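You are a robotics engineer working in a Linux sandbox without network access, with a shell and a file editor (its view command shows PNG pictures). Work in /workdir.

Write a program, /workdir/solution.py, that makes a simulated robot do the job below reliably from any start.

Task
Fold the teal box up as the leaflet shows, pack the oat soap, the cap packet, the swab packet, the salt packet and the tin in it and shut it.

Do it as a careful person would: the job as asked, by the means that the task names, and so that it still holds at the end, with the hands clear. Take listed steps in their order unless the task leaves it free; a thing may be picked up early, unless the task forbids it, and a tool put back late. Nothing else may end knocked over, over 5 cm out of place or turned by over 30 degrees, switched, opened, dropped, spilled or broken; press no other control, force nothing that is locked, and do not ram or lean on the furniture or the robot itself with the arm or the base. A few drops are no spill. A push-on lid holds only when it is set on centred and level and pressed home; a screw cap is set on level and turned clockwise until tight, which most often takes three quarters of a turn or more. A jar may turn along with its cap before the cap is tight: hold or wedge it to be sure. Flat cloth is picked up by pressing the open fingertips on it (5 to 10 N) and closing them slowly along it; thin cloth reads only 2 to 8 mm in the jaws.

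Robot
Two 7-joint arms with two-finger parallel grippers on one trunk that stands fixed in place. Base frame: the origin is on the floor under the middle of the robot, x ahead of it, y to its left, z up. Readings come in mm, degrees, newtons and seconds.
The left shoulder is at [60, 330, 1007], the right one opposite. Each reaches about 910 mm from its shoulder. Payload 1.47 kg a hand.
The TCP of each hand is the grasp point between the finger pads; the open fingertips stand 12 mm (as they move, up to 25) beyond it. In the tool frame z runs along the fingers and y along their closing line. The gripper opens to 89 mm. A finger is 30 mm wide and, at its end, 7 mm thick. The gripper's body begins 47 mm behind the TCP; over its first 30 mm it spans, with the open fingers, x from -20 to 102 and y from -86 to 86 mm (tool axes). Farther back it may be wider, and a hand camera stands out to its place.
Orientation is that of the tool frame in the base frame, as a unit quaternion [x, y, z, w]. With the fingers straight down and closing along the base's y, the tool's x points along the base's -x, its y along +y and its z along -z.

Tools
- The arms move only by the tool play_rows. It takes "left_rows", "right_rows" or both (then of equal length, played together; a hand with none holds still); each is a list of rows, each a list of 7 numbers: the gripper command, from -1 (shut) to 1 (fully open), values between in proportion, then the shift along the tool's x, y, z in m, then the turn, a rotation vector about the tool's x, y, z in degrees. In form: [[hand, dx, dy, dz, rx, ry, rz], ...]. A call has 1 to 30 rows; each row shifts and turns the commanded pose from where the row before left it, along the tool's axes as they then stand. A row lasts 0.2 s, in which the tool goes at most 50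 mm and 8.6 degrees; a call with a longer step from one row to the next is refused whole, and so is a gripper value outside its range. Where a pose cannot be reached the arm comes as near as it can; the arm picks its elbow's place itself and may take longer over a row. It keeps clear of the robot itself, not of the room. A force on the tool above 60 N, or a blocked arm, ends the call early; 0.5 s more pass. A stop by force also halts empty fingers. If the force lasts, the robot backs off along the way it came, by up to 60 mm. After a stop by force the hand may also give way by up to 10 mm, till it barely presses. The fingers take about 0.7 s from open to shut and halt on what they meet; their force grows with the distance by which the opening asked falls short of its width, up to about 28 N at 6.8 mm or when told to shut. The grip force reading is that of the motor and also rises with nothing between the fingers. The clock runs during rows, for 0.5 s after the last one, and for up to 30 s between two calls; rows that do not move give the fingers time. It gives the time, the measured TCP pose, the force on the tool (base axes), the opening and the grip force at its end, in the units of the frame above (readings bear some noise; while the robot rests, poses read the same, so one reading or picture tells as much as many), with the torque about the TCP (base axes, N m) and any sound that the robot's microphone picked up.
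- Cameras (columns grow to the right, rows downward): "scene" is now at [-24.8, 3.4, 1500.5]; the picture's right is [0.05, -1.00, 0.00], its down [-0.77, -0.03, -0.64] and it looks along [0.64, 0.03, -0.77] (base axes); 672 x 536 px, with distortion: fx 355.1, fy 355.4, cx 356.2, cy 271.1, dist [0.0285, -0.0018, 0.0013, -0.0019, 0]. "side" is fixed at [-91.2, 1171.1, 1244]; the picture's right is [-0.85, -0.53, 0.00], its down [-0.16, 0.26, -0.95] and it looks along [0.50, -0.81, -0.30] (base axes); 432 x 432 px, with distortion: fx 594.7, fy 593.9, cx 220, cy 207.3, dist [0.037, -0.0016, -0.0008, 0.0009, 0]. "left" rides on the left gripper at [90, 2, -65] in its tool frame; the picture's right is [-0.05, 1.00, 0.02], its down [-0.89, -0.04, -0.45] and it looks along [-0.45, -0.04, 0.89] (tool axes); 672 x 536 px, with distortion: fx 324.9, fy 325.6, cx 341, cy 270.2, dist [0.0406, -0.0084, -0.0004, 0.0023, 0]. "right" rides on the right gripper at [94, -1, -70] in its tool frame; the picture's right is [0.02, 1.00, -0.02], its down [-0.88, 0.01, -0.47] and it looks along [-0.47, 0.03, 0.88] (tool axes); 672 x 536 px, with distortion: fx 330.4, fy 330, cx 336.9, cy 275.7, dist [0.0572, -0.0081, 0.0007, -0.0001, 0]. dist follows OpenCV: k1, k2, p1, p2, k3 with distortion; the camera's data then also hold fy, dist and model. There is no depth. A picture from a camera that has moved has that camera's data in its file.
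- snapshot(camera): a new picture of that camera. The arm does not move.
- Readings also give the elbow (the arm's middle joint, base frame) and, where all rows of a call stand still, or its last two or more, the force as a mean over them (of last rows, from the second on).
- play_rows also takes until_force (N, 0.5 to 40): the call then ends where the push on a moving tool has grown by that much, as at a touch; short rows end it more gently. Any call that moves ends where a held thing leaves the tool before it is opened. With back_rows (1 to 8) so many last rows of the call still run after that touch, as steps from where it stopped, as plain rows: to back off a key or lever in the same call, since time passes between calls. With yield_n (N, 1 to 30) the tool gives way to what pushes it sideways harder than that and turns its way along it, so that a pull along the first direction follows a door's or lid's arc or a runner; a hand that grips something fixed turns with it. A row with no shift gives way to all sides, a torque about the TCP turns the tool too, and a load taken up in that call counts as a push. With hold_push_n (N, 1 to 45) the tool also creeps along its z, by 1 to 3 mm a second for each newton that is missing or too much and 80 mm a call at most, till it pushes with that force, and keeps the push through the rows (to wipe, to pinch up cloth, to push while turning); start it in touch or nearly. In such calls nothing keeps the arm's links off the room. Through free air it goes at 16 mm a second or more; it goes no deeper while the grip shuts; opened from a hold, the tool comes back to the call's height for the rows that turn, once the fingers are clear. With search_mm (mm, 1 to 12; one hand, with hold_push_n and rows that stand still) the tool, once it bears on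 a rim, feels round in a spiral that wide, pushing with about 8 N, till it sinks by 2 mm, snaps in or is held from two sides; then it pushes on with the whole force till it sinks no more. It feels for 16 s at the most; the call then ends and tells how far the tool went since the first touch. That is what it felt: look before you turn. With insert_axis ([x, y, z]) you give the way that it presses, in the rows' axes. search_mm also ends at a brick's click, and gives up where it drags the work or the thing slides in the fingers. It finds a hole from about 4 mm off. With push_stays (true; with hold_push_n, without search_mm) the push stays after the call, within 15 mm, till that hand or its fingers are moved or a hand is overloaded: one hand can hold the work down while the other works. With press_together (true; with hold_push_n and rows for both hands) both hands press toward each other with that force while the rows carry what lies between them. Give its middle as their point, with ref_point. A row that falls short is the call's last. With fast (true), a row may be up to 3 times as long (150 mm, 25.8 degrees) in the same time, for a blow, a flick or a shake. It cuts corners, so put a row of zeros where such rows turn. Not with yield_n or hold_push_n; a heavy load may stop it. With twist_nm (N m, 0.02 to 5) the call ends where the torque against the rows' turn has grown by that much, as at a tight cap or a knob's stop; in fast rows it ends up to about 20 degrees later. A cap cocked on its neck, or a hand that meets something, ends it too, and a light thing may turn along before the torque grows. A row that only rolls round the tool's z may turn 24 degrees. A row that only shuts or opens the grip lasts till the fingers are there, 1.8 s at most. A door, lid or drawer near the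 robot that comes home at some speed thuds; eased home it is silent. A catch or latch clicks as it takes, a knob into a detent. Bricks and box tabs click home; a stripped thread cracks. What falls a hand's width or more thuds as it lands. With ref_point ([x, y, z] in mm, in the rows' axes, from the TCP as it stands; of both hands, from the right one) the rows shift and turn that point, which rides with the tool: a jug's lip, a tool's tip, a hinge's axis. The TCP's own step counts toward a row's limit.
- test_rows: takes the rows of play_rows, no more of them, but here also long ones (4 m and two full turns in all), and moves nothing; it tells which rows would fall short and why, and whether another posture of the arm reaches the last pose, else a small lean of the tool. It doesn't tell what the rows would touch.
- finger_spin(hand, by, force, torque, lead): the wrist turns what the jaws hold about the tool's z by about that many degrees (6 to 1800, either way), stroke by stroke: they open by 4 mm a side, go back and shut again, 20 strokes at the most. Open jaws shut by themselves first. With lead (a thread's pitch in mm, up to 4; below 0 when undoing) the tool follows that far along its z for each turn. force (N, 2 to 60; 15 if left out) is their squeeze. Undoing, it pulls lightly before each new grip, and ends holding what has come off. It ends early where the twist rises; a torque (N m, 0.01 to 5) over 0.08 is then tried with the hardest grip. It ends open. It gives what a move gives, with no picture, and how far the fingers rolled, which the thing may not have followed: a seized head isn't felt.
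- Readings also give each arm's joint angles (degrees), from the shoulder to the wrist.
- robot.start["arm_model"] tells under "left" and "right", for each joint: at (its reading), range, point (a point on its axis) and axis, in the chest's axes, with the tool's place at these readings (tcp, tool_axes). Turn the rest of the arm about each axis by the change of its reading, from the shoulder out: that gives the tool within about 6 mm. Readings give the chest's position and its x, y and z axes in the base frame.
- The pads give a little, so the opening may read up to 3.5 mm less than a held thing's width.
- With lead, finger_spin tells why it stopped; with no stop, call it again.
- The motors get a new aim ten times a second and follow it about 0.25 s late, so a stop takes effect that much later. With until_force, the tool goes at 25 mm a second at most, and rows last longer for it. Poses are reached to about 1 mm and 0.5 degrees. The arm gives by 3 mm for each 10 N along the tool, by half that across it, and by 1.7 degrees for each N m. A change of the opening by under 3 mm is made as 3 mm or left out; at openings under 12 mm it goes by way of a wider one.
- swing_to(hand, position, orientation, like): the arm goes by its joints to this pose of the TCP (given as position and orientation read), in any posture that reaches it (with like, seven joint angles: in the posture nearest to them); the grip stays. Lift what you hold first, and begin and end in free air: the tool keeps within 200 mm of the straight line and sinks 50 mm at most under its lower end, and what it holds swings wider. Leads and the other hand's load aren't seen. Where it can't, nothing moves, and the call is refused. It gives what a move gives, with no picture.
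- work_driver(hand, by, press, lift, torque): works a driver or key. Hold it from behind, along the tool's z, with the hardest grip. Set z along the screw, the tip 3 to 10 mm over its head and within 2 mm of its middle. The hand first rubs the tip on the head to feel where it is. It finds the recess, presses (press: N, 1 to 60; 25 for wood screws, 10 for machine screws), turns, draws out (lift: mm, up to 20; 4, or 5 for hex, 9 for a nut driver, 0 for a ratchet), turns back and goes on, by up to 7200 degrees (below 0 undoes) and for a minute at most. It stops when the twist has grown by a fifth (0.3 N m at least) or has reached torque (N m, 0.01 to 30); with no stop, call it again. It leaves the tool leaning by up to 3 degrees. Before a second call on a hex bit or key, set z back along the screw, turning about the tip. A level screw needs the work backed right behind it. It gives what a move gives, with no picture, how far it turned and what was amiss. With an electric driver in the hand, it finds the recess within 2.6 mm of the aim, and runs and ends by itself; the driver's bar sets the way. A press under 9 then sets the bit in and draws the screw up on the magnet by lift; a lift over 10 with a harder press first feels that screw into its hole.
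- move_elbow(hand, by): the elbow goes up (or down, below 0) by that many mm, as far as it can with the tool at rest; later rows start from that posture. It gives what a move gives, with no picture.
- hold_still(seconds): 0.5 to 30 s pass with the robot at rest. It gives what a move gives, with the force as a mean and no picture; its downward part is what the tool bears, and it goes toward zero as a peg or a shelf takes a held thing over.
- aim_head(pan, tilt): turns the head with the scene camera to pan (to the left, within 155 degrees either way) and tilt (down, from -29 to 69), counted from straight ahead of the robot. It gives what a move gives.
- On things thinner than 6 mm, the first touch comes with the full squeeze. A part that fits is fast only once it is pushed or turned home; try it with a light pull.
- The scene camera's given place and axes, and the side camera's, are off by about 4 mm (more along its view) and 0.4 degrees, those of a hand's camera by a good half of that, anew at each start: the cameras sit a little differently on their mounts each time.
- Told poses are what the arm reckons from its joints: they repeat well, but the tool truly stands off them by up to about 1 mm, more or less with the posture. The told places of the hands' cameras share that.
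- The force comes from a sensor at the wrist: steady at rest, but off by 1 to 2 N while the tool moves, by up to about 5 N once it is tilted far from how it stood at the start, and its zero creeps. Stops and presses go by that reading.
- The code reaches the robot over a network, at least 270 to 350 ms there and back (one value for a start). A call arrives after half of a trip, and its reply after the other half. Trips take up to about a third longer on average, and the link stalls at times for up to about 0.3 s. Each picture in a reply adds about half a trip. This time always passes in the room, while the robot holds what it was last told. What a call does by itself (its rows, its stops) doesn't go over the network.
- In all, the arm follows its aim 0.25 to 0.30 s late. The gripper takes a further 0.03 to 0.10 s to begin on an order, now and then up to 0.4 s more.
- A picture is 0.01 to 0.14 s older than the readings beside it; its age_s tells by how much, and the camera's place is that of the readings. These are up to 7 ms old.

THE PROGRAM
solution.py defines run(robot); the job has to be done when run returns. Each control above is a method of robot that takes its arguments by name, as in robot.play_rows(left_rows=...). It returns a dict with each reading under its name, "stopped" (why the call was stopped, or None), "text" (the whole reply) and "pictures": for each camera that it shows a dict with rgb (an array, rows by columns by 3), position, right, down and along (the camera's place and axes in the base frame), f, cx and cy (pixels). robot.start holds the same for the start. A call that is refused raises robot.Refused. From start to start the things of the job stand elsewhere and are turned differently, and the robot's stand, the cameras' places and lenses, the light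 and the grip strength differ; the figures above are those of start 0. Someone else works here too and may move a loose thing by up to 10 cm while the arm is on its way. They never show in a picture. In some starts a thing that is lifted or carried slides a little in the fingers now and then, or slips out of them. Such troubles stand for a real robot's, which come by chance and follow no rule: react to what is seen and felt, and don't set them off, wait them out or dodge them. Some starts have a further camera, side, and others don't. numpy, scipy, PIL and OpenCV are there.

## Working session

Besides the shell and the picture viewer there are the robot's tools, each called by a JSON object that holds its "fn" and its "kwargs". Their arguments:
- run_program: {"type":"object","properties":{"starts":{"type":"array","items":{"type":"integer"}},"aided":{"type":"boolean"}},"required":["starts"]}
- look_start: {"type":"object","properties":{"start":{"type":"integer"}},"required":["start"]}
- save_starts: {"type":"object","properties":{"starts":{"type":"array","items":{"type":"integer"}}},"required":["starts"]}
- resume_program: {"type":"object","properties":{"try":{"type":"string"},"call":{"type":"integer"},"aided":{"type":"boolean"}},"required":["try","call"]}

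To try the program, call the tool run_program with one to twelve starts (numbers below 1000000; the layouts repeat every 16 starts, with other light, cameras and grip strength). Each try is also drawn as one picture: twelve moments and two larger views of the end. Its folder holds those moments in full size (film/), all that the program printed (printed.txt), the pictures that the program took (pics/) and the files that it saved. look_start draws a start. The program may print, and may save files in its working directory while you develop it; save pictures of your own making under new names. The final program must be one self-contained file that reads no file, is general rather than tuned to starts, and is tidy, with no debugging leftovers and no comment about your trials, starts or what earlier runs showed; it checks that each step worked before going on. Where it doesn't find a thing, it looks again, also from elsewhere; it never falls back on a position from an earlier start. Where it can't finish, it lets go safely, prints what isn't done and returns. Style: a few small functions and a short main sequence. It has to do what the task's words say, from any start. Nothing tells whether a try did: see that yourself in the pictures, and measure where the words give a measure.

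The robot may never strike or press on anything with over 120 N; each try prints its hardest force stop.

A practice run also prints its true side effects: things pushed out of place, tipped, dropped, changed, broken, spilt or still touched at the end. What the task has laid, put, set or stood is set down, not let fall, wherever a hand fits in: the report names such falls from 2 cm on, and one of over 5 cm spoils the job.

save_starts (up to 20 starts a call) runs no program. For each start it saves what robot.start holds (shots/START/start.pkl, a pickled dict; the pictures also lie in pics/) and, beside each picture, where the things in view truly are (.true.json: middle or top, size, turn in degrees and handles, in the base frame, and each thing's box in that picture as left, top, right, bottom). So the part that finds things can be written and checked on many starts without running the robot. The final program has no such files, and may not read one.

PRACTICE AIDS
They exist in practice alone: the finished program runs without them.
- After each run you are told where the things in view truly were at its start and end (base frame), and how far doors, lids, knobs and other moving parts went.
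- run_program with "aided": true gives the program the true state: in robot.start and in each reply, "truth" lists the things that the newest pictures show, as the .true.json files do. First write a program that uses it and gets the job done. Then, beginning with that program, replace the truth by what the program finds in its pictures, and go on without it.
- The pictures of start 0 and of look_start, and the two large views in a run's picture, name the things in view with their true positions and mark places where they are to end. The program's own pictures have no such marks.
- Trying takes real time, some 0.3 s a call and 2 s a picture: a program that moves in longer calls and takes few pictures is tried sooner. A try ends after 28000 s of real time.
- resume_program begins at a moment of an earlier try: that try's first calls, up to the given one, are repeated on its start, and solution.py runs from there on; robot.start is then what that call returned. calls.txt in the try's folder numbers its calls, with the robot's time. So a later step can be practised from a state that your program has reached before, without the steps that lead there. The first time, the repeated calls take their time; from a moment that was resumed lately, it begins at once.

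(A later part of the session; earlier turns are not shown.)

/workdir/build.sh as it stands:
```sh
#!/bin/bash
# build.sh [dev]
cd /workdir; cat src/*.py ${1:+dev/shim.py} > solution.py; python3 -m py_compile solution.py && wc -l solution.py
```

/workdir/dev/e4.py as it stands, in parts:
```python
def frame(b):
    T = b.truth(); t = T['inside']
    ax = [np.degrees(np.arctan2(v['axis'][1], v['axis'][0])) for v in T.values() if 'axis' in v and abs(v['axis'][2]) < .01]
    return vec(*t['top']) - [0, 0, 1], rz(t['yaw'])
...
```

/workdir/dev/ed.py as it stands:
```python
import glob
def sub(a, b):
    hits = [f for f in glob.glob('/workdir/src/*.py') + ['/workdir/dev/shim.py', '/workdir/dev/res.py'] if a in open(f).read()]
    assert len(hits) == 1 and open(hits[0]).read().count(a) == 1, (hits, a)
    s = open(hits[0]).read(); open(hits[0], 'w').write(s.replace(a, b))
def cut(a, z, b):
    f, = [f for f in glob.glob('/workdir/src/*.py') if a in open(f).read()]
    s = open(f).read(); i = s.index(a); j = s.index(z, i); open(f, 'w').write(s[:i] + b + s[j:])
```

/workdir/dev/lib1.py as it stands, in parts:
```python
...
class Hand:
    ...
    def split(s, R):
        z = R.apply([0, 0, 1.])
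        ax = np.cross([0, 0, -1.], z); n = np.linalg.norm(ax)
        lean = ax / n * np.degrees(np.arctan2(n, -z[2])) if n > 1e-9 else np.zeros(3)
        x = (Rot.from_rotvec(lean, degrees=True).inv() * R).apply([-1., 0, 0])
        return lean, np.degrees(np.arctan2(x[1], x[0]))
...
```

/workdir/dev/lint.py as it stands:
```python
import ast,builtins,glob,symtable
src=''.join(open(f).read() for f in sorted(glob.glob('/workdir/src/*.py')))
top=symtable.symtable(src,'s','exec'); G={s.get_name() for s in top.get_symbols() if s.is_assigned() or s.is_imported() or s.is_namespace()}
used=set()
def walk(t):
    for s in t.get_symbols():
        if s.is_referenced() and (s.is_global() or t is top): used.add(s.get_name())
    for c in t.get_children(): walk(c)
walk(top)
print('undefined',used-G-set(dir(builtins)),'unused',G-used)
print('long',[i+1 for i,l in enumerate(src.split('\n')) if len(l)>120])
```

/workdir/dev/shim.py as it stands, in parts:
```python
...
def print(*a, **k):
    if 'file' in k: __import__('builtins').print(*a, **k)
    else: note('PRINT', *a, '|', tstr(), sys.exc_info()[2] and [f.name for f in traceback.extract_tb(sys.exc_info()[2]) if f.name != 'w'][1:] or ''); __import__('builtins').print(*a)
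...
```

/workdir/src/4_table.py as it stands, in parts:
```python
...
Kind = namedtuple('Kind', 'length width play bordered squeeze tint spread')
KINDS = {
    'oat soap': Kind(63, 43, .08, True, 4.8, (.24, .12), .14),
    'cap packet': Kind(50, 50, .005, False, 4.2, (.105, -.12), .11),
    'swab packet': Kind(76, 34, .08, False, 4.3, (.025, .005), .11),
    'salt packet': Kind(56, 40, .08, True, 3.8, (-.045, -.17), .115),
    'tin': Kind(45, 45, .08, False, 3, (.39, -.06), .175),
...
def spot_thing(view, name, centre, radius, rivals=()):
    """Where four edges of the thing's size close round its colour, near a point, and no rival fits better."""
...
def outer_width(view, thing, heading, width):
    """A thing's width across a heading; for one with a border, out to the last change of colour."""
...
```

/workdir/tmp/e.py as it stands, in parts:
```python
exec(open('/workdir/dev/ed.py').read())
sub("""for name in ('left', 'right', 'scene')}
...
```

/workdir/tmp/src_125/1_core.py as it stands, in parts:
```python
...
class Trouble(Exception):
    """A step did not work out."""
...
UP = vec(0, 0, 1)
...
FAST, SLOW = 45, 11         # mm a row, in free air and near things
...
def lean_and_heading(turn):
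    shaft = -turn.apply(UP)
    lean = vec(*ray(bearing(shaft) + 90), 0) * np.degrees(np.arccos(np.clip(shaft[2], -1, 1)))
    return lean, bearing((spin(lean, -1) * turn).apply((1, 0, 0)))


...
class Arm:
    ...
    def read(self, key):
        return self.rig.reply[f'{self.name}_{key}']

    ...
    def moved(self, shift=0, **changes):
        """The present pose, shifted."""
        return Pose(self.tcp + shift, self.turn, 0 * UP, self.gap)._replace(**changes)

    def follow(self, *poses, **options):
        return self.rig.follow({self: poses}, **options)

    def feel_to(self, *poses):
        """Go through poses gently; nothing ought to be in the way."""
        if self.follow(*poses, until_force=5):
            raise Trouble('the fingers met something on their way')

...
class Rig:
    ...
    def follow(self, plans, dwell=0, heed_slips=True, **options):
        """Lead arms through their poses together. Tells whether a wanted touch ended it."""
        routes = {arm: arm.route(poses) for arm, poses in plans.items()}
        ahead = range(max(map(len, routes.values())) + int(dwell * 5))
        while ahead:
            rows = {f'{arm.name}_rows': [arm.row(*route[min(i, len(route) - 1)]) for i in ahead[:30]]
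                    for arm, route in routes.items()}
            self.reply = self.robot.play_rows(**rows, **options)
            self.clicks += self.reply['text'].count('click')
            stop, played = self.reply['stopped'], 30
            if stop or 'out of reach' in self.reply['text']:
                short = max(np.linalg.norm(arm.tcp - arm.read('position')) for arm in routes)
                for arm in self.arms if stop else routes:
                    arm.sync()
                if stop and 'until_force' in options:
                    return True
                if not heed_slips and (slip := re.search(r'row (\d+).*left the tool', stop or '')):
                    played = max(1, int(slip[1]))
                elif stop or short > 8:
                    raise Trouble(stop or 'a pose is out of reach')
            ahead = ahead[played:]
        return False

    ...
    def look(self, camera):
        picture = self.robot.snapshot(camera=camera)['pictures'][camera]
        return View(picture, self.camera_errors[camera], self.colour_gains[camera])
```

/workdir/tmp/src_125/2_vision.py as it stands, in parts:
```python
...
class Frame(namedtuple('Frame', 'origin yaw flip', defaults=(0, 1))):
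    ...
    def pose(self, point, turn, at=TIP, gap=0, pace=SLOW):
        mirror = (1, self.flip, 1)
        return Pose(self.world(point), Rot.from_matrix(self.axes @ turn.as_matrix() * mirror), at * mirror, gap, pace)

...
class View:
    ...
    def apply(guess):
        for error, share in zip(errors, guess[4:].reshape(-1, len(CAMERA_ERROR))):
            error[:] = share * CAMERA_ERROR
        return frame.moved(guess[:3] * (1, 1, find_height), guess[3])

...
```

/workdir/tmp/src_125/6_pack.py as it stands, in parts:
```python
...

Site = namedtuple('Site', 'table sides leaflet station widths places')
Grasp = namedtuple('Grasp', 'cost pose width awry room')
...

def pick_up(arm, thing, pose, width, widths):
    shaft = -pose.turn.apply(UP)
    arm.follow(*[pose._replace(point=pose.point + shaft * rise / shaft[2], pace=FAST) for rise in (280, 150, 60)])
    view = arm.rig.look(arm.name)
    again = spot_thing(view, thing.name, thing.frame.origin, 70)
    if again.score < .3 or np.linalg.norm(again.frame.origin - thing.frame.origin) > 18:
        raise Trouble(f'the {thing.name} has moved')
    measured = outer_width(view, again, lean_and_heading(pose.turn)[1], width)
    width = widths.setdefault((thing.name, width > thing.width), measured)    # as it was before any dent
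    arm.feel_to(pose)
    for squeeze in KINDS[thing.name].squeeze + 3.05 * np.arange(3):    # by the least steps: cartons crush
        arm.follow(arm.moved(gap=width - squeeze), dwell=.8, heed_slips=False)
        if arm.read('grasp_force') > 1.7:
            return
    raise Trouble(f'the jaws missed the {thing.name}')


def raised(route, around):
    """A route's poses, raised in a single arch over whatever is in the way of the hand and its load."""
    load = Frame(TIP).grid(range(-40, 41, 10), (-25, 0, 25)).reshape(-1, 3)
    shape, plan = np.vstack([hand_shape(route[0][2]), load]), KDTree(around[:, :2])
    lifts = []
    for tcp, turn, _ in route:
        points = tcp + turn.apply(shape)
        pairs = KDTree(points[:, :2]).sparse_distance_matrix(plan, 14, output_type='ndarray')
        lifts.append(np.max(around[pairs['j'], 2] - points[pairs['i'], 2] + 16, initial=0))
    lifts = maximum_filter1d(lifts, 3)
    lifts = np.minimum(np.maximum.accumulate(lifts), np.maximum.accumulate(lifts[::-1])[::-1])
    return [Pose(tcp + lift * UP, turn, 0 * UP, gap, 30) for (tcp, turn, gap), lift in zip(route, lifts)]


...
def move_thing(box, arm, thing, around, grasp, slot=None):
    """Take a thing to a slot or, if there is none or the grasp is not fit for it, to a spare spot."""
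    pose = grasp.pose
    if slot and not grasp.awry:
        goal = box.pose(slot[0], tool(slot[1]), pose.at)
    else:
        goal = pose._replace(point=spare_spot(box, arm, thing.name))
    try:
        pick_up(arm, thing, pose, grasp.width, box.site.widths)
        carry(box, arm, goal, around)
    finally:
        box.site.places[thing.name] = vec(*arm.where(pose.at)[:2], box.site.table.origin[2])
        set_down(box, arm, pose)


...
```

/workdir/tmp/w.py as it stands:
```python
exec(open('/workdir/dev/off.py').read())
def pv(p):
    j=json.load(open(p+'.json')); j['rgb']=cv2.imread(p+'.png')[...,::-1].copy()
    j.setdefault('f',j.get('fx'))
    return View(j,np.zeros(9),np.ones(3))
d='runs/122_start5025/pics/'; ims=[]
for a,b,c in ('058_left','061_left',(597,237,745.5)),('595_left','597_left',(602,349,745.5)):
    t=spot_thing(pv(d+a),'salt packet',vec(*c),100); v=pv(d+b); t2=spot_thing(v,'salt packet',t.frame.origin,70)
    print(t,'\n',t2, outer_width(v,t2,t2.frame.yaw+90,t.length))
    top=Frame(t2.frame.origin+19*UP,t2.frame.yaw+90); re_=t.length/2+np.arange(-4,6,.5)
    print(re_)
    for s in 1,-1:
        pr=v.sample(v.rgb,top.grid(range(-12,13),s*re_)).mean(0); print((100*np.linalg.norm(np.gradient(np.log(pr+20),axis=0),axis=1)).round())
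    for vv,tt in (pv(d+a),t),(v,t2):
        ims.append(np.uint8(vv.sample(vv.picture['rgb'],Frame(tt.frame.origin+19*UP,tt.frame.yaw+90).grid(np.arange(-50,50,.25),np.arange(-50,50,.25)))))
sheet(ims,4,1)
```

```bash
cd /workdir && sed -i "s#runs/122_start5025#runs/125_start5035#; s#('058_left','061_left',(597,237,745.5)),('595_left','597_left',(602,349,745.5))#('060_left','063_left',(518,259,746.5)),('607_left','609_left',(558,420,746.5))#" tmp/w.py && python3 tmp/w.py; sed -n '559,572p' runs/125_start5035/calls.txt | tr '\n' ';'; cat > solution.py <<'E'
def run(robot):
    def show(tag, r): print(tag, r['t'], r['left_finger_gap'], r['left_grasp_force'], [l for l in r['text'].split('\n') if not l.startswith(('t:', 'left_', 'right_', 'chest', 'head pan')) and 'joints allow' not in l][:3])
    show('start', robot.start)
    print([t for t in robot.snapshot(camera='left')['truth'] if 'salt' in t['name']])
    for s in .5, 1, 2, 4, 8: show(s, robot.hold_still(seconds=s))
E
```

```text
Thing(score=np.float32(0.90817904), name='salt packet', frame=Frame(origin=array([519.8, 257.7, 746.5]), yaw=-9, flip=1), length=np.float64(58.016000000000005), width=np.float64(41.44)) 
 Thing(score=np.float32(0.8314421), name='salt packet', frame=Frame(origin=array([521.1, 259.5, 746.5]), yaw=-9, flip=1), length=np.float64(58.016000000000005), width=np.float64(41.44)) 59.016000000000005
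[25.  25.5 26.  26.5 27.  27.5 28.  28.5 29.  29.5 30.  30.5 31.  31.5 32.  32.5 33.  33.5 34.  34.5]
[ 0.  0.  0.  3.  3.  3. 13. 23. 20.  8.  9.  7.  3.  1.  1.  1.  1.  1.  1.  1.]
[ 3.  9. 20. 10. 17. 25. 20. 17. 12.  9.  5.  2.  2.  3.  3.  3.  3.  3.  3.  3.]
Thing(score=np.float32(0.89373225), name='salt packet', frame=Frame(origin=array([554.2, 421.6, 746.5]), yaw=-9, flip=1), length=np.float64(58.016000000000005), width=np.float64(41.44)) 
 Thing(score=np.float32(0.8527525), name='salt packet', frame=Frame(origin=array([555.5, 423.4, 746.5]), yaw=-9, flip=1), length=np.float64(58.016000000000005), width=np.float64(41.44)) 56.516000000000005
[25.  25.5 26.  26.5 27.  27.5 28.  28.5 29.  29.5 30.  30.5 31.  31.5 32.  32.5 33.  33.5 34.  34.5]
[ 2.  5.  9.  1. 14. 13.  6.  9. 10.  6.  3.  1.  1.  1.  1.  1.  1.  1.  1.  1.]
[16.  3. 24. 25. 24. 21. 14.  7.  3.  2.  3.  4.  4.  4.  4.  4.  3.  4.  4.  3.]
559 1222.2 s snapshot;560 1227.2 s play_rows;561 1227.5 s snapshot;562 1231.3 s play_rows;563 1233.7 s play_rows;564 1235.6 s play_rows;565 1237.8 s play_rows;566 1239.3 s play_rows;567 1246.5 s play_rows;568 1251.9 s play_rows;569 1253.0 s play_rows;570 1255.3 s play_rows;571 1257.5 s play_rows;572 1259.6 s play_rows;
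```

{"fn": "resume_program", "kwargs": {"try": "125_start5035", "call": 50, "aided": true}}

```text
start 5035: the program ran to its end; ended at 142 s after 6 calls; force stops 0; side effects: guest salt is still touched; picture: runs/126_start5035/film.png
truly, at the start (base frame, mm): teal box middle [623.0, -165.0, 747.0], turned -11.0 degrees; oat soap middle [715.0, -483.0, 757.0], turned 41.0 degrees; teal box inside top [623.0, -164.0, 748.0], turned -11.0 degrees; cap packet middle [649.0, 335.0, 755.0], turned 110.0 degrees; swab packet middle [434.0, -415.0, 755.0], turned 84.0 degrees; salt packet middle [518.0, 259.0, 756.0], turned -10.0 degrees; tin middle [492.0, -392.0, 755.0], turned 41.0 degrees; teal box inner wall middle [589.0, -334.0, 747.0], turned to -0.0 degrees (shut 90.0, open 0.0); teal box wall top middle [595.0, -306.0, 747.0], turned to -0.0 degrees (shut 90.0, open 0.0); teal box left front ear middle [493.0, -255.0, 747.0], turned to -0.0 degrees (shut 90.0, open 0.0); teal box front wall middle [601.0, -277.0, 747.0], turned to -0.0 degrees (shut 90.0, open 0.0); teal box left lid wing middle [569.0, 79.0, 747.0], turned to 0.0 degrees (shut 90.0, open 0.0); teal box left back ear middle [537.0, -32.0, 747.0], turned to 0.0 degrees (shut 90.0, open 0.0); teal box right front ear middle [709.0, -298.0, 747.0], turned to -0.0 degrees (shut 90.0, open 0.0); teal box left side middle [515.0, -143.0, 747.0], turned to -0.0 degrees (shut 90.0, open 0.0); teal box lid middle [667.0, 55.0, 747.0], turned to 0.0 degrees (shut 90.0, open 0.0)
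truly, at the end (base frame, mm): teal box middle [623.0, -165.0, 747.0], turned -11.0 degrees; oat soap middle [715.0, -483.0, 757.0], turned 41.0 degrees; teal box inside top [623.0, -164.0, 748.0], turned -11.0 degrees; cap packet middle [649.0, 335.0, 755.0], turned 110.0 degrees; swab packet middle [434.0, -415.0, 755.0], turned 84.0 degrees; salt packet middle [518.0, 259.0, 756.0], turned -10.0 degrees; tin middle [492.0, -392.0, 755.0], turned 41.0 degrees; teal box left lid wing middle [569.0, 79.0, 747.0], turned to 0.0 degrees (shut 90.0, open 0.0); teal box lid flap middle [688.0, 160.0, 747.0], turned to 0.0 degrees (shut 90.0, open 0.0); teal box lid middle [667.0, 56.0, 747.0], turned to -0.0 degrees (shut 90.0, open 0.0); teal box left back ear middle [537.0, -32.0, 747.0], turned to 0.0 degrees (shut 90.0, open 0.0); teal box right lid wing middle [768.0, 39.0, 747.0], turned to 0.0 degrees (shut 90.0, open 0.0); teal box back wall middle [646.0, -53.0, 747.0], turned to 0.0 degrees (shut 90.0, open 0.0); teal box left side middle [515.0, -143.0, 747.0], turned to 0.0 degrees (shut 90.0, open 0.0); teal box right back ear middle [754.0, -75.0, 747.0], turned to 0.0 degrees (shut 90.0, open 0.0)
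truly, parts that move: teal box inner wall turns from 90 (shut) to 0 (open) degrees: -0 at the start, -0 to -0 on the way, -0 at the end; teal box wall top turns from 90 (shut) to 0 (open) degrees: -0 at the start, -0 to -0 on the way, -0 at the end; teal box left front ear turns from 90 (shut) to 0 (open) degrees: -0 at the start, -0 to -0 on the way, 0 at the end; teal box front wall turns from 90 (shut) to 0 (open) degrees: -0 at the start, -0 to -0 on the way, 0 at the end; teal box left lid wing turns from 90 (shut) to 0 (open) degrees: 0 at the start, 0 to 0 on the way, 0 at the end; teal box left back ear turns from 90 (shut) to 0 (open) degrees: 0 at the start, 0 to 0 on the way, 0 at the end; teal box right front ear turns from 90 (shut) to 0 (open) degrees: -0 at the start, -0 to -0 on the way, 0 at the end; teal box left side turns from 90 (shut) to 0 (open) degrees: -0 at the start, -0 to -0 on the way, 0 at the end
start 120.9 57.2 4.3 []
[{'name': 'salt packet', 'centre': [518.0, 259.0, 756.0], 'size': [60.0, 43.0, 20.0], 'yaw': -10.0, 'tilt': 0, 'foot_top_z': [746.0, 766.0]}]
0.5 122.8 57.2 4.3 []
1 124.7 57.2 4.7 []
2 127.7 57.2 4.6 []
4 132.7 57.2 4.9 []
8 141.6 57.2 3.7 []
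```

```bash
cd /workdir && cp solution.py tmp/probe.py && cp tmp/solution_125.py solution.py
```

```text
(no output)
```

```bash
cd /workdir && cat > solution.py <<'E'
def run(robot):
    def show(tag, r): print(tag, r['t'], r['left_finger_gap'], r['left_grasp_force'], [l for l in r['text'].split('\n') if not l.startswith(('t:', 'left_', 'right_', 'chest', 'head pan')) and 'joints allow' not in l][:3])
    def grip(g): show(g, robot.play_rows(left_rows=[[g/44.4-1,0,0,0,0,0,0]]*5))
    show('start', robot.start)
    for g in 55.2, 52.15, 49.1: grip(g)
E
```

```text
(no output)
```

{"fn": "resume_program", "kwargs": {"try": "125_start5035", "call": 562}}

```text
start 5035: the program ran to its end; ended at 1238 s after 3 calls; force stops 0; side effects: guest salt broken; guest salt is still touched; picture: runs/127_start5035/film.png
truly, at the start (base frame, mm): teal box middle [623.0, -165.0, 747.0], turned -11.0 degrees; oat soap middle [715.0, -483.0, 757.0], turned 41.0 degrees; teal box inside top [623.0, -164.0, 748.0], turned -11.0 degrees; cap packet middle [649.0, 335.0, 755.0], turned 110.0 degrees; swab packet middle [434.0, -415.0, 755.0], turned 84.0 degrees; salt packet middle [518.0, 259.0, 756.0], turned -10.0 degrees; tin middle [492.0, -392.0, 755.0], turned 41.0 degrees; teal box inner wall middle [589.0, -334.0, 747.0], turned to -0.0 degrees (shut 90.0, open 0.0); teal box wall top middle [595.0, -306.0, 747.0], turned to -0.0 degrees (shut 90.0, open 0.0); teal box left front ear middle [493.0, -255.0, 747.0], turned to -0.0 degrees (shut 90.0, open 0.0); teal box front wall middle [601.0, -277.0, 747.0], turned to -0.0 degrees (shut 90.0, open 0.0); teal box left lid wing middle [569.0, 79.0, 747.0], turned to 0.0 degrees (shut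 90.0, open 0.0); teal box left back ear middle [537.0, -32.0, 747.0], turned to 0.0 degrees (shut 90.0, open 0.0); teal box right front ear middle [709.0, -298.0, 747.0], turned to -0.0 degrees (shut 90.0, open 0.0); teal box left side middle [515.0, -143.0, 747.0], turned to -0.0 degrees (shut 90.0, open 0.0); teal box lid middle [667.0, 55.0, 747.0], turned to 0.0 degrees (shut 90.0, open 0.0)
truly, at the end (base frame, mm): teal box middle [534.0, -120.0, 747.0], turned -5.0 degrees; oat soap middle [484.0, -138.0, 759.0], turned 84.0 degrees; teal box inside top [534.0, -119.0, 748.0], turned -5.0 degrees; cap packet middle [504.0, -68.0, 757.0], turned -5.0 degrees; swab packet middle [572.0, -151.0, 757.0], turned 85.0 degrees; salt packet middle [553.0, 422.0, 756.0], turned -10.0 degrees; tin middle [565.0, -453.0, 755.0], turned 41.0 degrees; teal box lid flap middle [559.0, 160.0, 881.0], turned to 49.3 degrees (shut 90.0, open 0.0); teal box lid middle [552.0, 84.0, 817.0], turned to -1.0 degrees (shut 90.0, open 0.0); teal box left lid wing middle [474.0, 84.0, 837.0], turned to 94.9 degrees (shut 90.0, open 0.0); teal box right lid wing middle [629.0, 70.0, 837.0], turned to 96.2 degrees (shut 90.0, open 0.0); teal box back wall middle [544.0, -11.0, 761.0], turned to 31.1 degrees (shut 90.0, open 0.0)
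truly, parts that move: teal box inner wall turns from 90 (shut) to 0 (open) degrees: -0 at the start, -0 to 105.3 on the way, 90.9 at the end; teal box wall top turns from 90 (shut) to 0 (open) degrees: -0 at the start, -0 to 99.2 on the way, 88.3 at the end; teal box left front ear turns from 90 (shut) to 0 (open) degrees: -0 at the start, -47.4 to 158.1 on the way, 89.6 at the end; teal box front wall turns from 90 (shut) to 0 (open) degrees: -0 at the start, -0 to 90.7 on the way, 89.5 at the end; teal box left lid wing turns from 90 (shut) to 0 (open) degrees: 0 at the start, 0 to 161.7 on the way, 94.9 at the end; teal box left back ear turns from 90 (shut) to 0 (open) degrees: 0 at the start, -47.3 to 169.3 on the way, 97.4 at the end; teal box right front ear turns from 90 (shut) to 0 (open) degrees: -0 at the start, -29.9 to 158.1 on the way, 89.6 at the end; teal box left side turns from 90 (shut) to 0 (open) degrees: -0 at the start, -0 to 154.6 on the way, 90.4 at the end
start 1231.3 80.0 0.1 []
55.2 1233.4 57.2 5.3 []
52.15 1235.3 54.0 6.3 ['heard: crack']
49.1 1237.4 51.7 8.3 []
```

```bash
cd /workdir && cp solution.py tmp/probe.py && cp tmp/solution_125.py solution.py; for d in runs/10[789]* runs/11[012]*; do echo $d; cat $d/printed.txt $d/log.txt 2>/dev/null | cut -c1-260 | head -14; done
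```

```text
runs/107_start5013
[523 t1061] start asked 88.8 gap 88.8 N 0.1 F [ 0.3 -0.2 -0.6] None {'centre': [637.0, -168.0, 759.0], 'size': [65.0, 44.0, 21.0], 'yaw': 4.0, 'tilt': 0, 'foot_top_z': [749.0, 770.0]}
[524 t1064]   !! [] heard: crack stopped in row 5 (right hand): the held thing left the tool; the commanded pose is now the measured one
[524 t1064] closed asked 61.3 gap 60.9 N 0.1 F [ 0.6 -0.3 -0.6] stopped in row 5 (right hand): the held thing left the tool; the commanded pose is now the measured one {'centre': [641.0, -169.0, 759.0], 'size': [65.0, 44.0, 21.0], 'yaw': 3.0, 'tilt': 0, 'foot_
[525 t1066] held asked 61.3 gap 60.9 N 0.1 F [ 0.4 -0.2 -0.6] None {'centre': [641.0, -169.0, 759.0], 'size': [65.0, 44.0, 21.0], 'yaw': 3.0, 'tilt': 0, 'foot_top_z': [749.0, 770.0]}
[527 t1068] closed asked 58.2 gap 58.8 N 2.2 F [ 0.5 -0.1 -0.1] None {'centre': [640.0, -169.0, 759.0], 'size': [65.0, 44.0, 21.0], 'yaw': 3.0, 'tilt': 0, 'foot_top_z': [749.0, 770.0]}
[528 t1070] held asked 58.2 gap 58.8 N 2.4 F [ 0.4 -0.2  0. ] None {'centre': [640.0, -169.0, 759.0], 'size': [65.0, 44.0, 21.0], 'yaw': 3.0, 'tilt': 0, 'foot_top_z': [749.0, 770.0]}
[530 t1073] closed asked 55.2 gap 57.6 N 7.5 F [ 0.5 -0.1  2. ] None {'centre': [640.0, -169.0, 759.0], 'size': [65.0, 44.0, 21.0], 'yaw': 3.0, 'tilt': 0, 'foot_top_z': [749.0, 770.0]}
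[531 t1075] held asked 55.2 gap 57.6 N 7.2 F [ 0.  -0.3  1.6] None {'centre': [640.0, -169.0, 759.0], 'size': [65.0, 44.0, 21.0], 'yaw': 3.0, 'tilt': 0, 'foot_top_z': [749.0, 770.0]}
[532 t1075] 0.725, 0.002, -0.001]
right_force: [0.0, -0.3, 1.6]
right_mean force: [0.2, -0.21, 1.9]
right_wrist_torque: [0.07, 0.01, 0.02]
right_finger_gap: 57.6
right_grasp_force: 7.2
runs/108_start5013
[530 t1078] free 72.0->71.7/0.1N(2.1s) 89.0->88.8/0.1N(2.1s) 75.0->74.7/0.1N(2.6s) 89.0->88.8/0.1N(2.1s) 80.0->79.5/0.1N(2.2s) 76.9->76.8/0.0N(1.9s) 73.8->73.5/0.2N(2.0s) 89.0->88.8/0.0N(2.1s)
[532 t1084] two-stage 68.3->68.7/0.0N(2.2s) 61.3->62.4/5.5N(3.2s)
[536 t1092] two-stage 65.4->66.0/0.1N(2.1s) 58.7->60.3/7.5N(2.4s)
[539 t1098] direct 56.6->58.5/7.6N(2.5s)
[543 t1105]   !! ['go'] heard: crack
[543 t1105] two-stage 61.5->62.1/0.1N(2.2s) 54.8->57.3/7.9N(2.1s)CRACK
[546 t1111] direct 53.6->56.4/11.4N(2.5s)
[547 t1111] END fS=90 fFE=88 fBE=92 FW=46 WT=32 IW=66 BW=29 fW=98
runs/109_start5013
[532 t1078] free moving 87.3->88.8/0.1N(2.0s) 61.3->61.5/0.0N(1.7s) 61.5/0.1N 61.5/0.0N 61.5/0.0N | still 87.3->87.6/0.1N(2.4s) 61.3->61.5/0.0N(1.7s) 61.5/0.1N 61.5/0.1N
[542 t1094] free moving 72.0->71.7/0.1N(2.1s) 46.0->45.6/0.0N(1.7s) 45.6/0.0N 45.6/0.1N 45.6/0.1N | still 72.0->71.7/0.2N(2.4s) 46.0->45.6/0.1N(1.3s) 45.6/0.1N 45.6/0.0N
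[552 t1109] free moving 55.0->54.3/0.1N(2.1s) 29.0->28.8/0.0N(1.1s) 28.8/0.1N 28.8/0.0N 28.8/0.0N | still 55.0->54.3/0.1N(2.3s) 29.0->28.8/0.2N(1.2s) 28.8/0.1N 28.8/0.0N
[560 t1122] moving 61.3->62.7/4.1N(1.8s) 62.7/4.3N 62.7/4.4N 62.7/4.0N 61.3->62.7/4.3N(2.0s)
[565 t1130] moving 59.0->60.9/5.3N(1.6s) 60.9/6.3N 60.9/5.9N
[570 t1137] moving 57.2->58.8/12.7N(1.1s) 59.1/6.2N 59.1/6.5N
[573 t1142]   !! ['go'] heard: crack
[575 t1144] moving 55.4->57.9/6.6N(1.7s)CRACK 57.6/8.0N 57.6/8.1N
[576 t1144] END fS=90 fFE=88 fBE=92 FW=46 WT=32 IW=66 BW=29 fW=98
runs/110_start5013
[529 t1076] found tin 0.94 [ 1.2  0.8 -9.6] [215.  542.1  -0.8] -3
[532 t1088] tin 45.6
[542 t1105] 0.3 still 0.3/0N(2.1s) 0N | moving 0.3/0N(1.1s) 0N 0N | mov+dwell 0.3/0N(2.0s) 0N
[552 t1123] 0.6 still 0.6/2N(2.3s) 2N | moving 0.6/1N(1.6s) 0N 0N | mov+dwell 0.6/2N(1.9s) 2N
[562 t1140] 0.9 still 0.9/2N(2.3s) 2N | moving 0.9/3N(1.1s) 3N 3N | mov+dwell 0.9/2N(2.0s) 3N
[572 t1157] 1.2 still 1.2/2N(2.1s) 2N | moving 9.6/0N(1.7s) 3N 4N | mov+dwell 1.2/3N(1.9s) 4N
[582 t1174] 1.5 still 1.5/27N(2.2s) 28N | moving 1.5/27N(1.6s) 27N 27N | mov+dwell 1.5/27N(1.9s) 28N
[592 t1192] 1.8 still 1.8/18N(2.7s) 17N | moving 1.8/17N(1.7s) 18N 18N | mov+dwell 1.8/17N(1.9s) 18N
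[602 t1209] 2.1 still 2.1/18N(2.3s) 18N | moving 2.1/18N(1.1s) 18N 18N | mov+dwell 2.1/18N(1.9s) 18N
[612 t1226] 2.4 still 2.4/17N(2.3s) 18N | moving 2.4/18N(1.6s) 18N 18N | mov+dwell 2.4/18N(2.0s) 17N
[622 t1243] 2.7 still 2.7/18N(2.4s) 18N | moving 2.7/18N(1.1s) 18N 18N | mov+dwell 2.7/18N(2.0s) 18N
[632 t1260] 3.0 still 3.0/18N(2.3s) 18N | moving 3.0/18N(1.2s) 18N 18N | mov+dwell 3.0/18N(1.9s) 17N
[642 t1278] 3.3 still 3.3/18N(2.5s) 18N | moving 3.3/17N(1.7s) 18N 18N | mov+dwell 3.3/18N(1.9s) 19N
[650 t1295] found cap packet 0.96 [ 1.   0.2 -9.6] [ 165.6 -322.6   -0.8] -72
runs/111_start5013
[523 t1064]   !! ['go'] heard: crack stopped in row 1 (right hand): the held thing left the tool; the commanded pose is now the measured one
[527 t1070] still no dwell 61.3->60.9/0.1N(2.4s)CRACK 61.2/0.1N 61.2/0.1N 61.3->61.2/0.1N(1.1s) 61.3->61.2/0.1N(1.9s)
[534 t1083] still dwell 40.3->42.3/5.0N(2.3s) 42.3/5.3N
[535 t1083] END fS=90 fFE=88 fBE=92 FW=46 WT=32 IW=66 BW=29 fW=98
runs/112_start5013
[523 t1064]   !! ['go'] heard: crack stopped in row 1 (right hand): the held thing left the tool; the commanded pose is now the measured one
[527 t1069] moving up .5 61.3->57.3/0.1N(2.3s)CRACK 62.1/0.1N 62.1/0.1N 61.3->62.1/0.1N(1.1s) 61.3->62.1/0.0N(1.9s)
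[533 t1082]   !! ['go'] stopped in row 5 (right hand): the held thing left the tool; the commanded pose is now the measured one
[534 t1083] still dwell 41.6->41.7/0.1N(2.1s) 41.7/0.0N
[537 t1089] still dwell 41.0->41.7/0.2N(2.2s) 41.7/0.1N
[540 t1095] still dwell 40.4->40.5/0.0N(2.1s) 40.5/0.0N
[541 t1095] END fS=90 fFE=88 fBE=92 FW=46 WT=32 IW=66 BW=29 fW=98
```

```bash
cd /workdir && cat > dev/probe.py <<'E'
def run(robot):
    def show(tag, r): print(tag, r['t'], r[H + '_finger_gap'], r[H + '_grasp_force'], [l for l in r['text'].split('\n') if not l.startswith(('t:', 'left_', 'right_', 'chest', 'head pan')) and 'joints allow' not in l][:3]); return r
    def rows(*gs, dz=0): return show(gs[-1], robot.play_rows(**{H + '_rows': [[g/44.4-1,0,0,dz*(-1)**i,0,0,0] for i, g in enumerate(gs)]}))
    def grip(g): return rows(*[g]*5)
    H = 'left'
E
(cat dev/probe.py; echo "    grip(55.7); grip(55.7)") > solution.py
```

```text
(no output)
```

{"fn": "resume_program", "kwargs": {"try": "125_start5035", "call": 562}}

```text
start 5035: the program ran to its end; ended at 1236 s after 2 calls; force stops 0; side effects: guest salt broken; the hand isn't clear of guest salt; picture: runs/128_start5035/film.png
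truly, at the start (base frame, mm): teal box middle [623.0, -165.0, 747.0], turned -11.0 degrees; oat soap middle [715.0, -483.0, 757.0], turned 41.0 degrees; teal box inside top [623.0, -164.0, 748.0], turned -11.0 degrees; cap packet middle [649.0, 335.0, 755.0], turned 110.0 degrees; swab packet middle [434.0, -415.0, 755.0], turned 84.0 degrees; salt packet middle [518.0, 259.0, 756.0], turned -10.0 degrees; tin middle [492.0, -392.0, 755.0], turned 41.0 degrees; teal box inner wall middle [589.0, -334.0, 747.0], turned to -0.0 degrees (shut 90.0, open 0.0); teal box wall top middle [595.0, -306.0, 747.0], turned to -0.0 degrees (shut 90.0, open 0.0); teal box left front ear middle [493.0, -255.0, 747.0], turned to -0.0 degrees (shut 90.0, open 0.0); teal box front wall middle [601.0, -277.0, 747.0], turned to -0.0 degrees (shut 90.0, open 0.0); teal box left lid wing middle [569.0, 79.0, 747.0], turned to 0.0 degrees (shut 90.0, open 0.0); teal box left back ear middle [537.0, -32.0, 747.0], turned to 0.0 degrees (shut 90.0, open 0.0); teal box right front ear middle [709.0, -298.0, 747.0], turned to -0.0 degrees (shut 90.0, open 0.0); teal box left side middle [515.0, -143.0, 747.0], turned to -0.0 degrees (shut 90.0, open 0.0); teal box lid middle [667.0, 55.0, 747.0], turned to 0.0 degrees (shut 90.0, open 0.0)
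truly, at the end (base frame, mm): teal box middle [534.0, -120.0, 747.0], turned -5.0 degrees; oat soap middle [484.0, -138.0, 759.0], turned 84.0 degrees; teal box inside top [534.0, -119.0, 748.0], turned -5.0 degrees; cap packet middle [504.0, -68.0, 757.0], turned -5.0 degrees; swab packet middle [572.0, -151.0, 757.0], turned 85.0 degrees; salt packet middle [553.0, 422.0, 756.0], turned -9.0 degrees; tin middle [565.0, -453.0, 755.0], turned 41.0 degrees; teal box lid flap middle [559.0, 160.0, 881.0], turned to 49.3 degrees (shut 90.0, open 0.0); teal box lid middle [552.0, 84.0, 817.0], turned to -1.0 degrees (shut 90.0, open 0.0); teal box left lid wing middle [474.0, 84.0, 837.0], turned to 94.9 degrees (shut 90.0, open 0.0); teal box right lid wing middle [629.0, 70.0, 837.0], turned to 96.2 degrees (shut 90.0, open 0.0); teal box back wall middle [544.0, -11.0, 761.0], turned to 31.1 degrees (shut 90.0, open 0.0)
truly, parts that move: teal box inner wall turns from 90 (shut) to 0 (open) degrees: -0 at the start, -0 to -0 on the way, -0 at the end; teal box wall top turns from 90 (shut) to 0 (open) degrees: -0 at the start, -0 to -0 on the way, -0 at the end; teal box left front ear turns from 90 (shut) to 0 (open) degrees: -0 at the start, -0 to -0 on the way, -0 at the end; teal box front wall turns from 90 (shut) to 0 (open) degrees: -0 at the start, -0 to -0 on the way, -0 at the end; teal box left lid wing turns from 90 (shut) to 0 (open) degrees: 0 at the start, 0 to 94.9 on the way, 94.9 at the end; teal box left back ear turns from 90 (shut) to 0 (open) degrees: 0 at the start, 0 to 0 on the way, 0 at the end; teal box right front ear turns from 90 (shut) to 0 (open) degrees: -0 at the start, -0 to -0 on the way, -0 at the end; teal box left side turns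 from 90 (shut) to 0 (open) degrees: -0 at the start, -0 to -0 on the way, -0 at the end
55.7 1233.7 56.0 0.2 ['heard: crack', 'stopped in row 5 (left hand): the held thing left the tool; the commanded pose is now the measured one']
55.7 1235.6 56.0 0.1 []
```

```bash
cd /workdir && (cat dev/probe.py; echo "    grip(61.2); grip(55.7); rows(*[55.7]*30)
    for i in range(3): grip(80); grip(61.2); grip(55.7)
    grip(80); grip(55.7)") > solution.py
```

```text
(no output)
```

{"fn": "resume_program", "kwargs": {"try": "125_start5035", "call": 49}}

```text
start 5035: the program ran to its end; ended at 154 s after 14 calls; force stops 0; side effects: guest salt is still touched; picture: runs/129_start5035/film.png
truly, at the start (base frame, mm): teal box middle [623.0, -165.0, 747.0], turned -11.0 degrees; oat soap middle [715.0, -483.0, 757.0], turned 41.0 degrees; teal box inside top [623.0, -164.0, 748.0], turned -11.0 degrees; cap packet middle [649.0, 335.0, 755.0], turned 110.0 degrees; swab packet middle [434.0, -415.0, 755.0], turned 84.0 degrees; salt packet middle [518.0, 259.0, 756.0], turned -10.0 degrees; tin middle [492.0, -392.0, 755.0], turned 41.0 degrees; teal box inner wall middle [589.0, -334.0, 747.0], turned to -0.0 degrees (shut 90.0, open 0.0); teal box wall top middle [595.0, -306.0, 747.0], turned to -0.0 degrees (shut 90.0, open 0.0); teal box left front ear middle [493.0, -255.0, 747.0], turned to -0.0 degrees (shut 90.0, open 0.0); teal box front wall middle [601.0, -277.0, 747.0], turned to -0.0 degrees (shut 90.0, open 0.0); teal box left lid wing middle [569.0, 79.0, 747.0], turned to 0.0 degrees (shut 90.0, open 0.0); teal box left back ear middle [537.0, -32.0, 747.0], turned to 0.0 degrees (shut 90.0, open 0.0); teal box right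 front ear middle [709.0, -298.0, 747.0], turned to -0.0 degrees (shut 90.0, open 0.0); teal box left side middle [515.0, -143.0, 747.0], turned to -0.0 degrees (shut 90.0, open 0.0); teal box lid middle [667.0, 55.0, 747.0], turned to 0.0 degrees (shut 90.0, open 0.0)
truly, at the end (base frame, mm): teal box middle [623.0, -165.0, 747.0], turned -11.0 degrees; oat soap middle [715.0, -483.0, 757.0], turned 41.0 degrees; teal box inside top [623.0, -164.0, 748.0], turned -11.0 degrees; cap packet middle [649.0, 335.0, 755.0], turned 110.0 degrees; swab packet middle [434.0, -415.0, 755.0], turned 84.0 degrees; salt packet middle [518.0, 259.0, 756.0], turned -9.0 degrees; tin middle [492.0, -392.0, 755.0], turned 41.0 degrees; teal box left lid wing middle [569.0, 79.0, 747.0], turned to 0.0 degrees (shut 90.0, open 0.0); teal box lid flap middle [688.0, 160.0, 747.0], turned to 0.0 degrees (shut 90.0, open 0.0); teal box lid middle [667.0, 56.0, 747.0], turned to -0.0 degrees (shut 90.0, open 0.0); teal box left back ear middle [537.0, -32.0, 747.0], turned to 0.0 degrees (shut 90.0, open 0.0); teal box right lid wing middle [768.0, 39.0, 747.0], turned to 0.0 degrees (shut 90.0, open 0.0); teal box back wall middle [646.0, -53.0, 747.0], turned to 0.0 degrees (shut 90.0, open 0.0); teal box left side middle [515.0, -143.0, 747.0], turned to 0.0 degrees (shut 90.0, open 0.0); teal box right back ear middle [754.0, -75.0, 747.0], turned to 0.0 degrees (shut 90.0, open 0.0)
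truly, parts that move: teal box inner wall turns from 90 (shut) to 0 (open) degrees: -0 at the start, -0 to -0 on the way, -0 at the end; teal box wall top turns from 90 (shut) to 0 (open) degrees: -0 at the start, -0 to -0 on the way, -0 at the end; teal box left front ear turns from 90 (shut) to 0 (open) degrees: -0 at the start, -0 to -0 on the way, 0 at the end; teal box front wall turns from 90 (shut) to 0 (open) degrees: -0 at the start, -0 to -0 on the way, 0 at the end; teal box left lid wing turns from 90 (shut) to 0 (open) degrees: 0 at the start, 0 to 0 on the way, 0 at the end; teal box left back ear turns from 90 (shut) to 0 (open) degrees: 0 at the start, 0 to 0 on the way, 0 at the end; teal box right front ear turns from 90 (shut) to 0 (open) degrees: -0 at the start, -0 to -0 on the way, 0 at the end; teal box left side turns from 90 (shut) to 0 (open) degrees: -0 at the start, -0 to -0 on the way, 0 at the end
61.2 120.7 60.8 0.2 []
55.7 122.8 57.6 4.4 []
55.7 129.7 57.2 4.5 []
80 131.9 80.0 0.1 []
61.2 134.1 60.8 0.0 []
55.7 136.5 56.8 5.0 []
80 138.8 80.4 0.0 []
61.2 140.8 61.6 0.0 []
55.7 142.9 57.2 3.6 []
80 145.0 80.0 0.1 []
61.2 147.2 60.8 0.0 []
55.7 149.5 56.8 5.7 []
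80 151.6 80.4 0.1 []
55.7 153.8 57.2 3.4 []
```

```bash
cd /workdir && cp tmp/solution_125.py solution.py; python3 - <<'E'
import pickle,numpy as np
D=pickle.load(open('/workdir/tmp/grips.pkl','rb'))
for name in 'oat soap','cap packet','swab packet','salt packet':
    L=sorted([d for d in D if d['name']==name],key=lambda d:d['gap']-d['asked'])[:12]
    print(name,' '.join(f"[{d['gap']-d['asked']:.1f} s{d['true']-d['asked']:.1f} {d['N']:.0f}N]" for d in L))
    L=sorted([d for d in D if d['name']==name],key=lambda d:d['gap']-d['true'])[:8]
    print('   dents',' '.join(f"[{d['true']-d['gap']:.1f} s{d['true']-d['asked']:.1f} {d['N']:.0f}N]" for d in L))
E
```

```text
oat soap [0.8 s2.1 2N] [1.3 s2.0 3N] [1.3 s2.0 3N] [1.5 s3.2 3N] [1.7 s3.6 7N] [1.7 s2.5 4N] [1.8 s1.5 3N] [1.8 s2.0 3N] [1.8 s6.8 7N] [1.9 s5.4 8N] [2.1 s3.0 6N] [2.1 s3.2 4N]
   dents [5.0 s6.8 7N] [3.5 s5.4 8N] [2.8 s6.9 13N] [2.2 s7.1 15N] [2.0 s4.5 10N] [1.9 s3.6 7N] [1.9 s5.5 12N] [1.8 s6.0 10N]
cap packet [1.3 s1.4 3N] [2.1 s4.0 8N] [2.3 s6.8 9N] [2.3 s3.4 4N] [2.4 s3.4 7N] [2.5 s3.4 6N] [2.5 s3.4 5N] [2.6 s3.4 5N] [2.6 s4.0 5N] [2.7 s3.4 4N] [2.7 s3.9 8N] [2.7 s3.9 6N]
   dents [4.5 s6.8 9N] [1.9 s4.0 8N] [1.4 s4.0 5N] [1.2 s3.9 8N] [1.2 s3.9 6N] [1.2 s4.1 10N] [1.1 s3.4 4N] [1.0 s3.4 7N]
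swab packet [1.0 s6.8 2N] [1.3 s4.0 4N] [1.6 s2.9 4N] [1.9 s3.1 4N] [1.9 s2.3 5N] [1.9 s2.9 6N] [2.0 s3.4 4N] [2.1 s3.4 8N] [2.2 s4.2 8N] [2.2 s3.1 5N] [2.2 s3.7 9N] [2.3 s3.4 6N]
   dents [5.8 s6.8 2N] [2.7 s4.0 4N] [2.0 s4.2 8N] [1.5 s6.0 14N] [1.5 s4.4 10N] [1.5 s3.7 9N] [1.4 s3.4 4N] [1.3 s2.9 4N]
salt packet [1.4 s1.8 2N] [1.8 s2.5 7N] [2.2 s2.9 5N] [2.3 s3.2 8N] [2.4 s2.9 7N] [2.4 s2.9 7N] [2.4 s5.2 9N] [2.7 s3.4 6N] [2.8 s3.5 5N] [2.9 s3.4 4N] [3.0 s3.8 6N] [3.0 s2.7 6N]
   dents [2.8 s5.2 9N] [1.9 s5.5 13N] [1.8 s6.0 18N] [1.6 s6.0 12N] [1.6 s6.0 11N] [1.3 s6.0 12N] [1.2 s7.8 15N] [1.1 s4.2 7N]
```

```bash
cd /workdir && python3 - <<'E'
exec(open('/workdir/dev/ed.py').read())
cut("def pick_up(", "def raised", '''def pick_up(arm, thing, pose, width, aims):
    """Grip a thing gently. The jaws' aim is kept for the next time, when a dent would mislead the camera."""
    shaft, way = -pose.turn.apply(UP), (thing.name, width > thing.width)
    arm.follow(*[pose._replace(point=pose.point + shaft * rise / shaft[2], pace=FAST) for rise in (280, 150, 60)])
    view = arm.rig.look(arm.name)
    again = spot_thing(view, thing.name, thing.frame.origin, 70)
    if again.score < .3 or np.linalg.norm(again.frame.origin - thing.frame.origin) > 18:
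        raise Trouble(f'the {thing.name} has moved')
    aim = aims.get(way) or outer_width(view, again, lean_and_heading(pose.turn)[1], width) - KINDS[thing.name].squeeze
    arm.feel_to(pose)
    for gap in aim - 3.05 * np.arange(3):    # by the least steps: cartons crush
        arm.follow(arm.moved(gap=gap), dwell=.8, heed_slips=False)
        if arm.read('grasp_force') > 1.7:
            aims[way] = np.clip(arm.read('finger_gap') - 2.1, aim - .6, aim)    # jaws that halt near their aim may jerk
            return
    raise Trouble(f'the jaws missed the {thing.name}')


''')
sub("station widths places", "station aims places")
sub("box.site.widths", "box.site.aims")
sub("Kind(56, 40, .08, True, 3.8,", "Kind(56, 40, .08, True, 4.3,")
sub("""            self.clicks += self.reply['text'].count('click')
""", """            self.clicks += self.reply['text'].count('click')
            if 'crack' in self.reply['text']:
                print('Something was heard to crack.')
""")
E
./build.sh && python3 dev/lint.py && cp -r src tmp/src_130 && cp solution.py tmp/solution_130.py && md5sum solution.py
```

```text
1454 solution.py
undefined set() unused {'run', 'mirrored'}
long []
f9040d57244d0f0d0e3829b5643f4e1b  solution.py
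```

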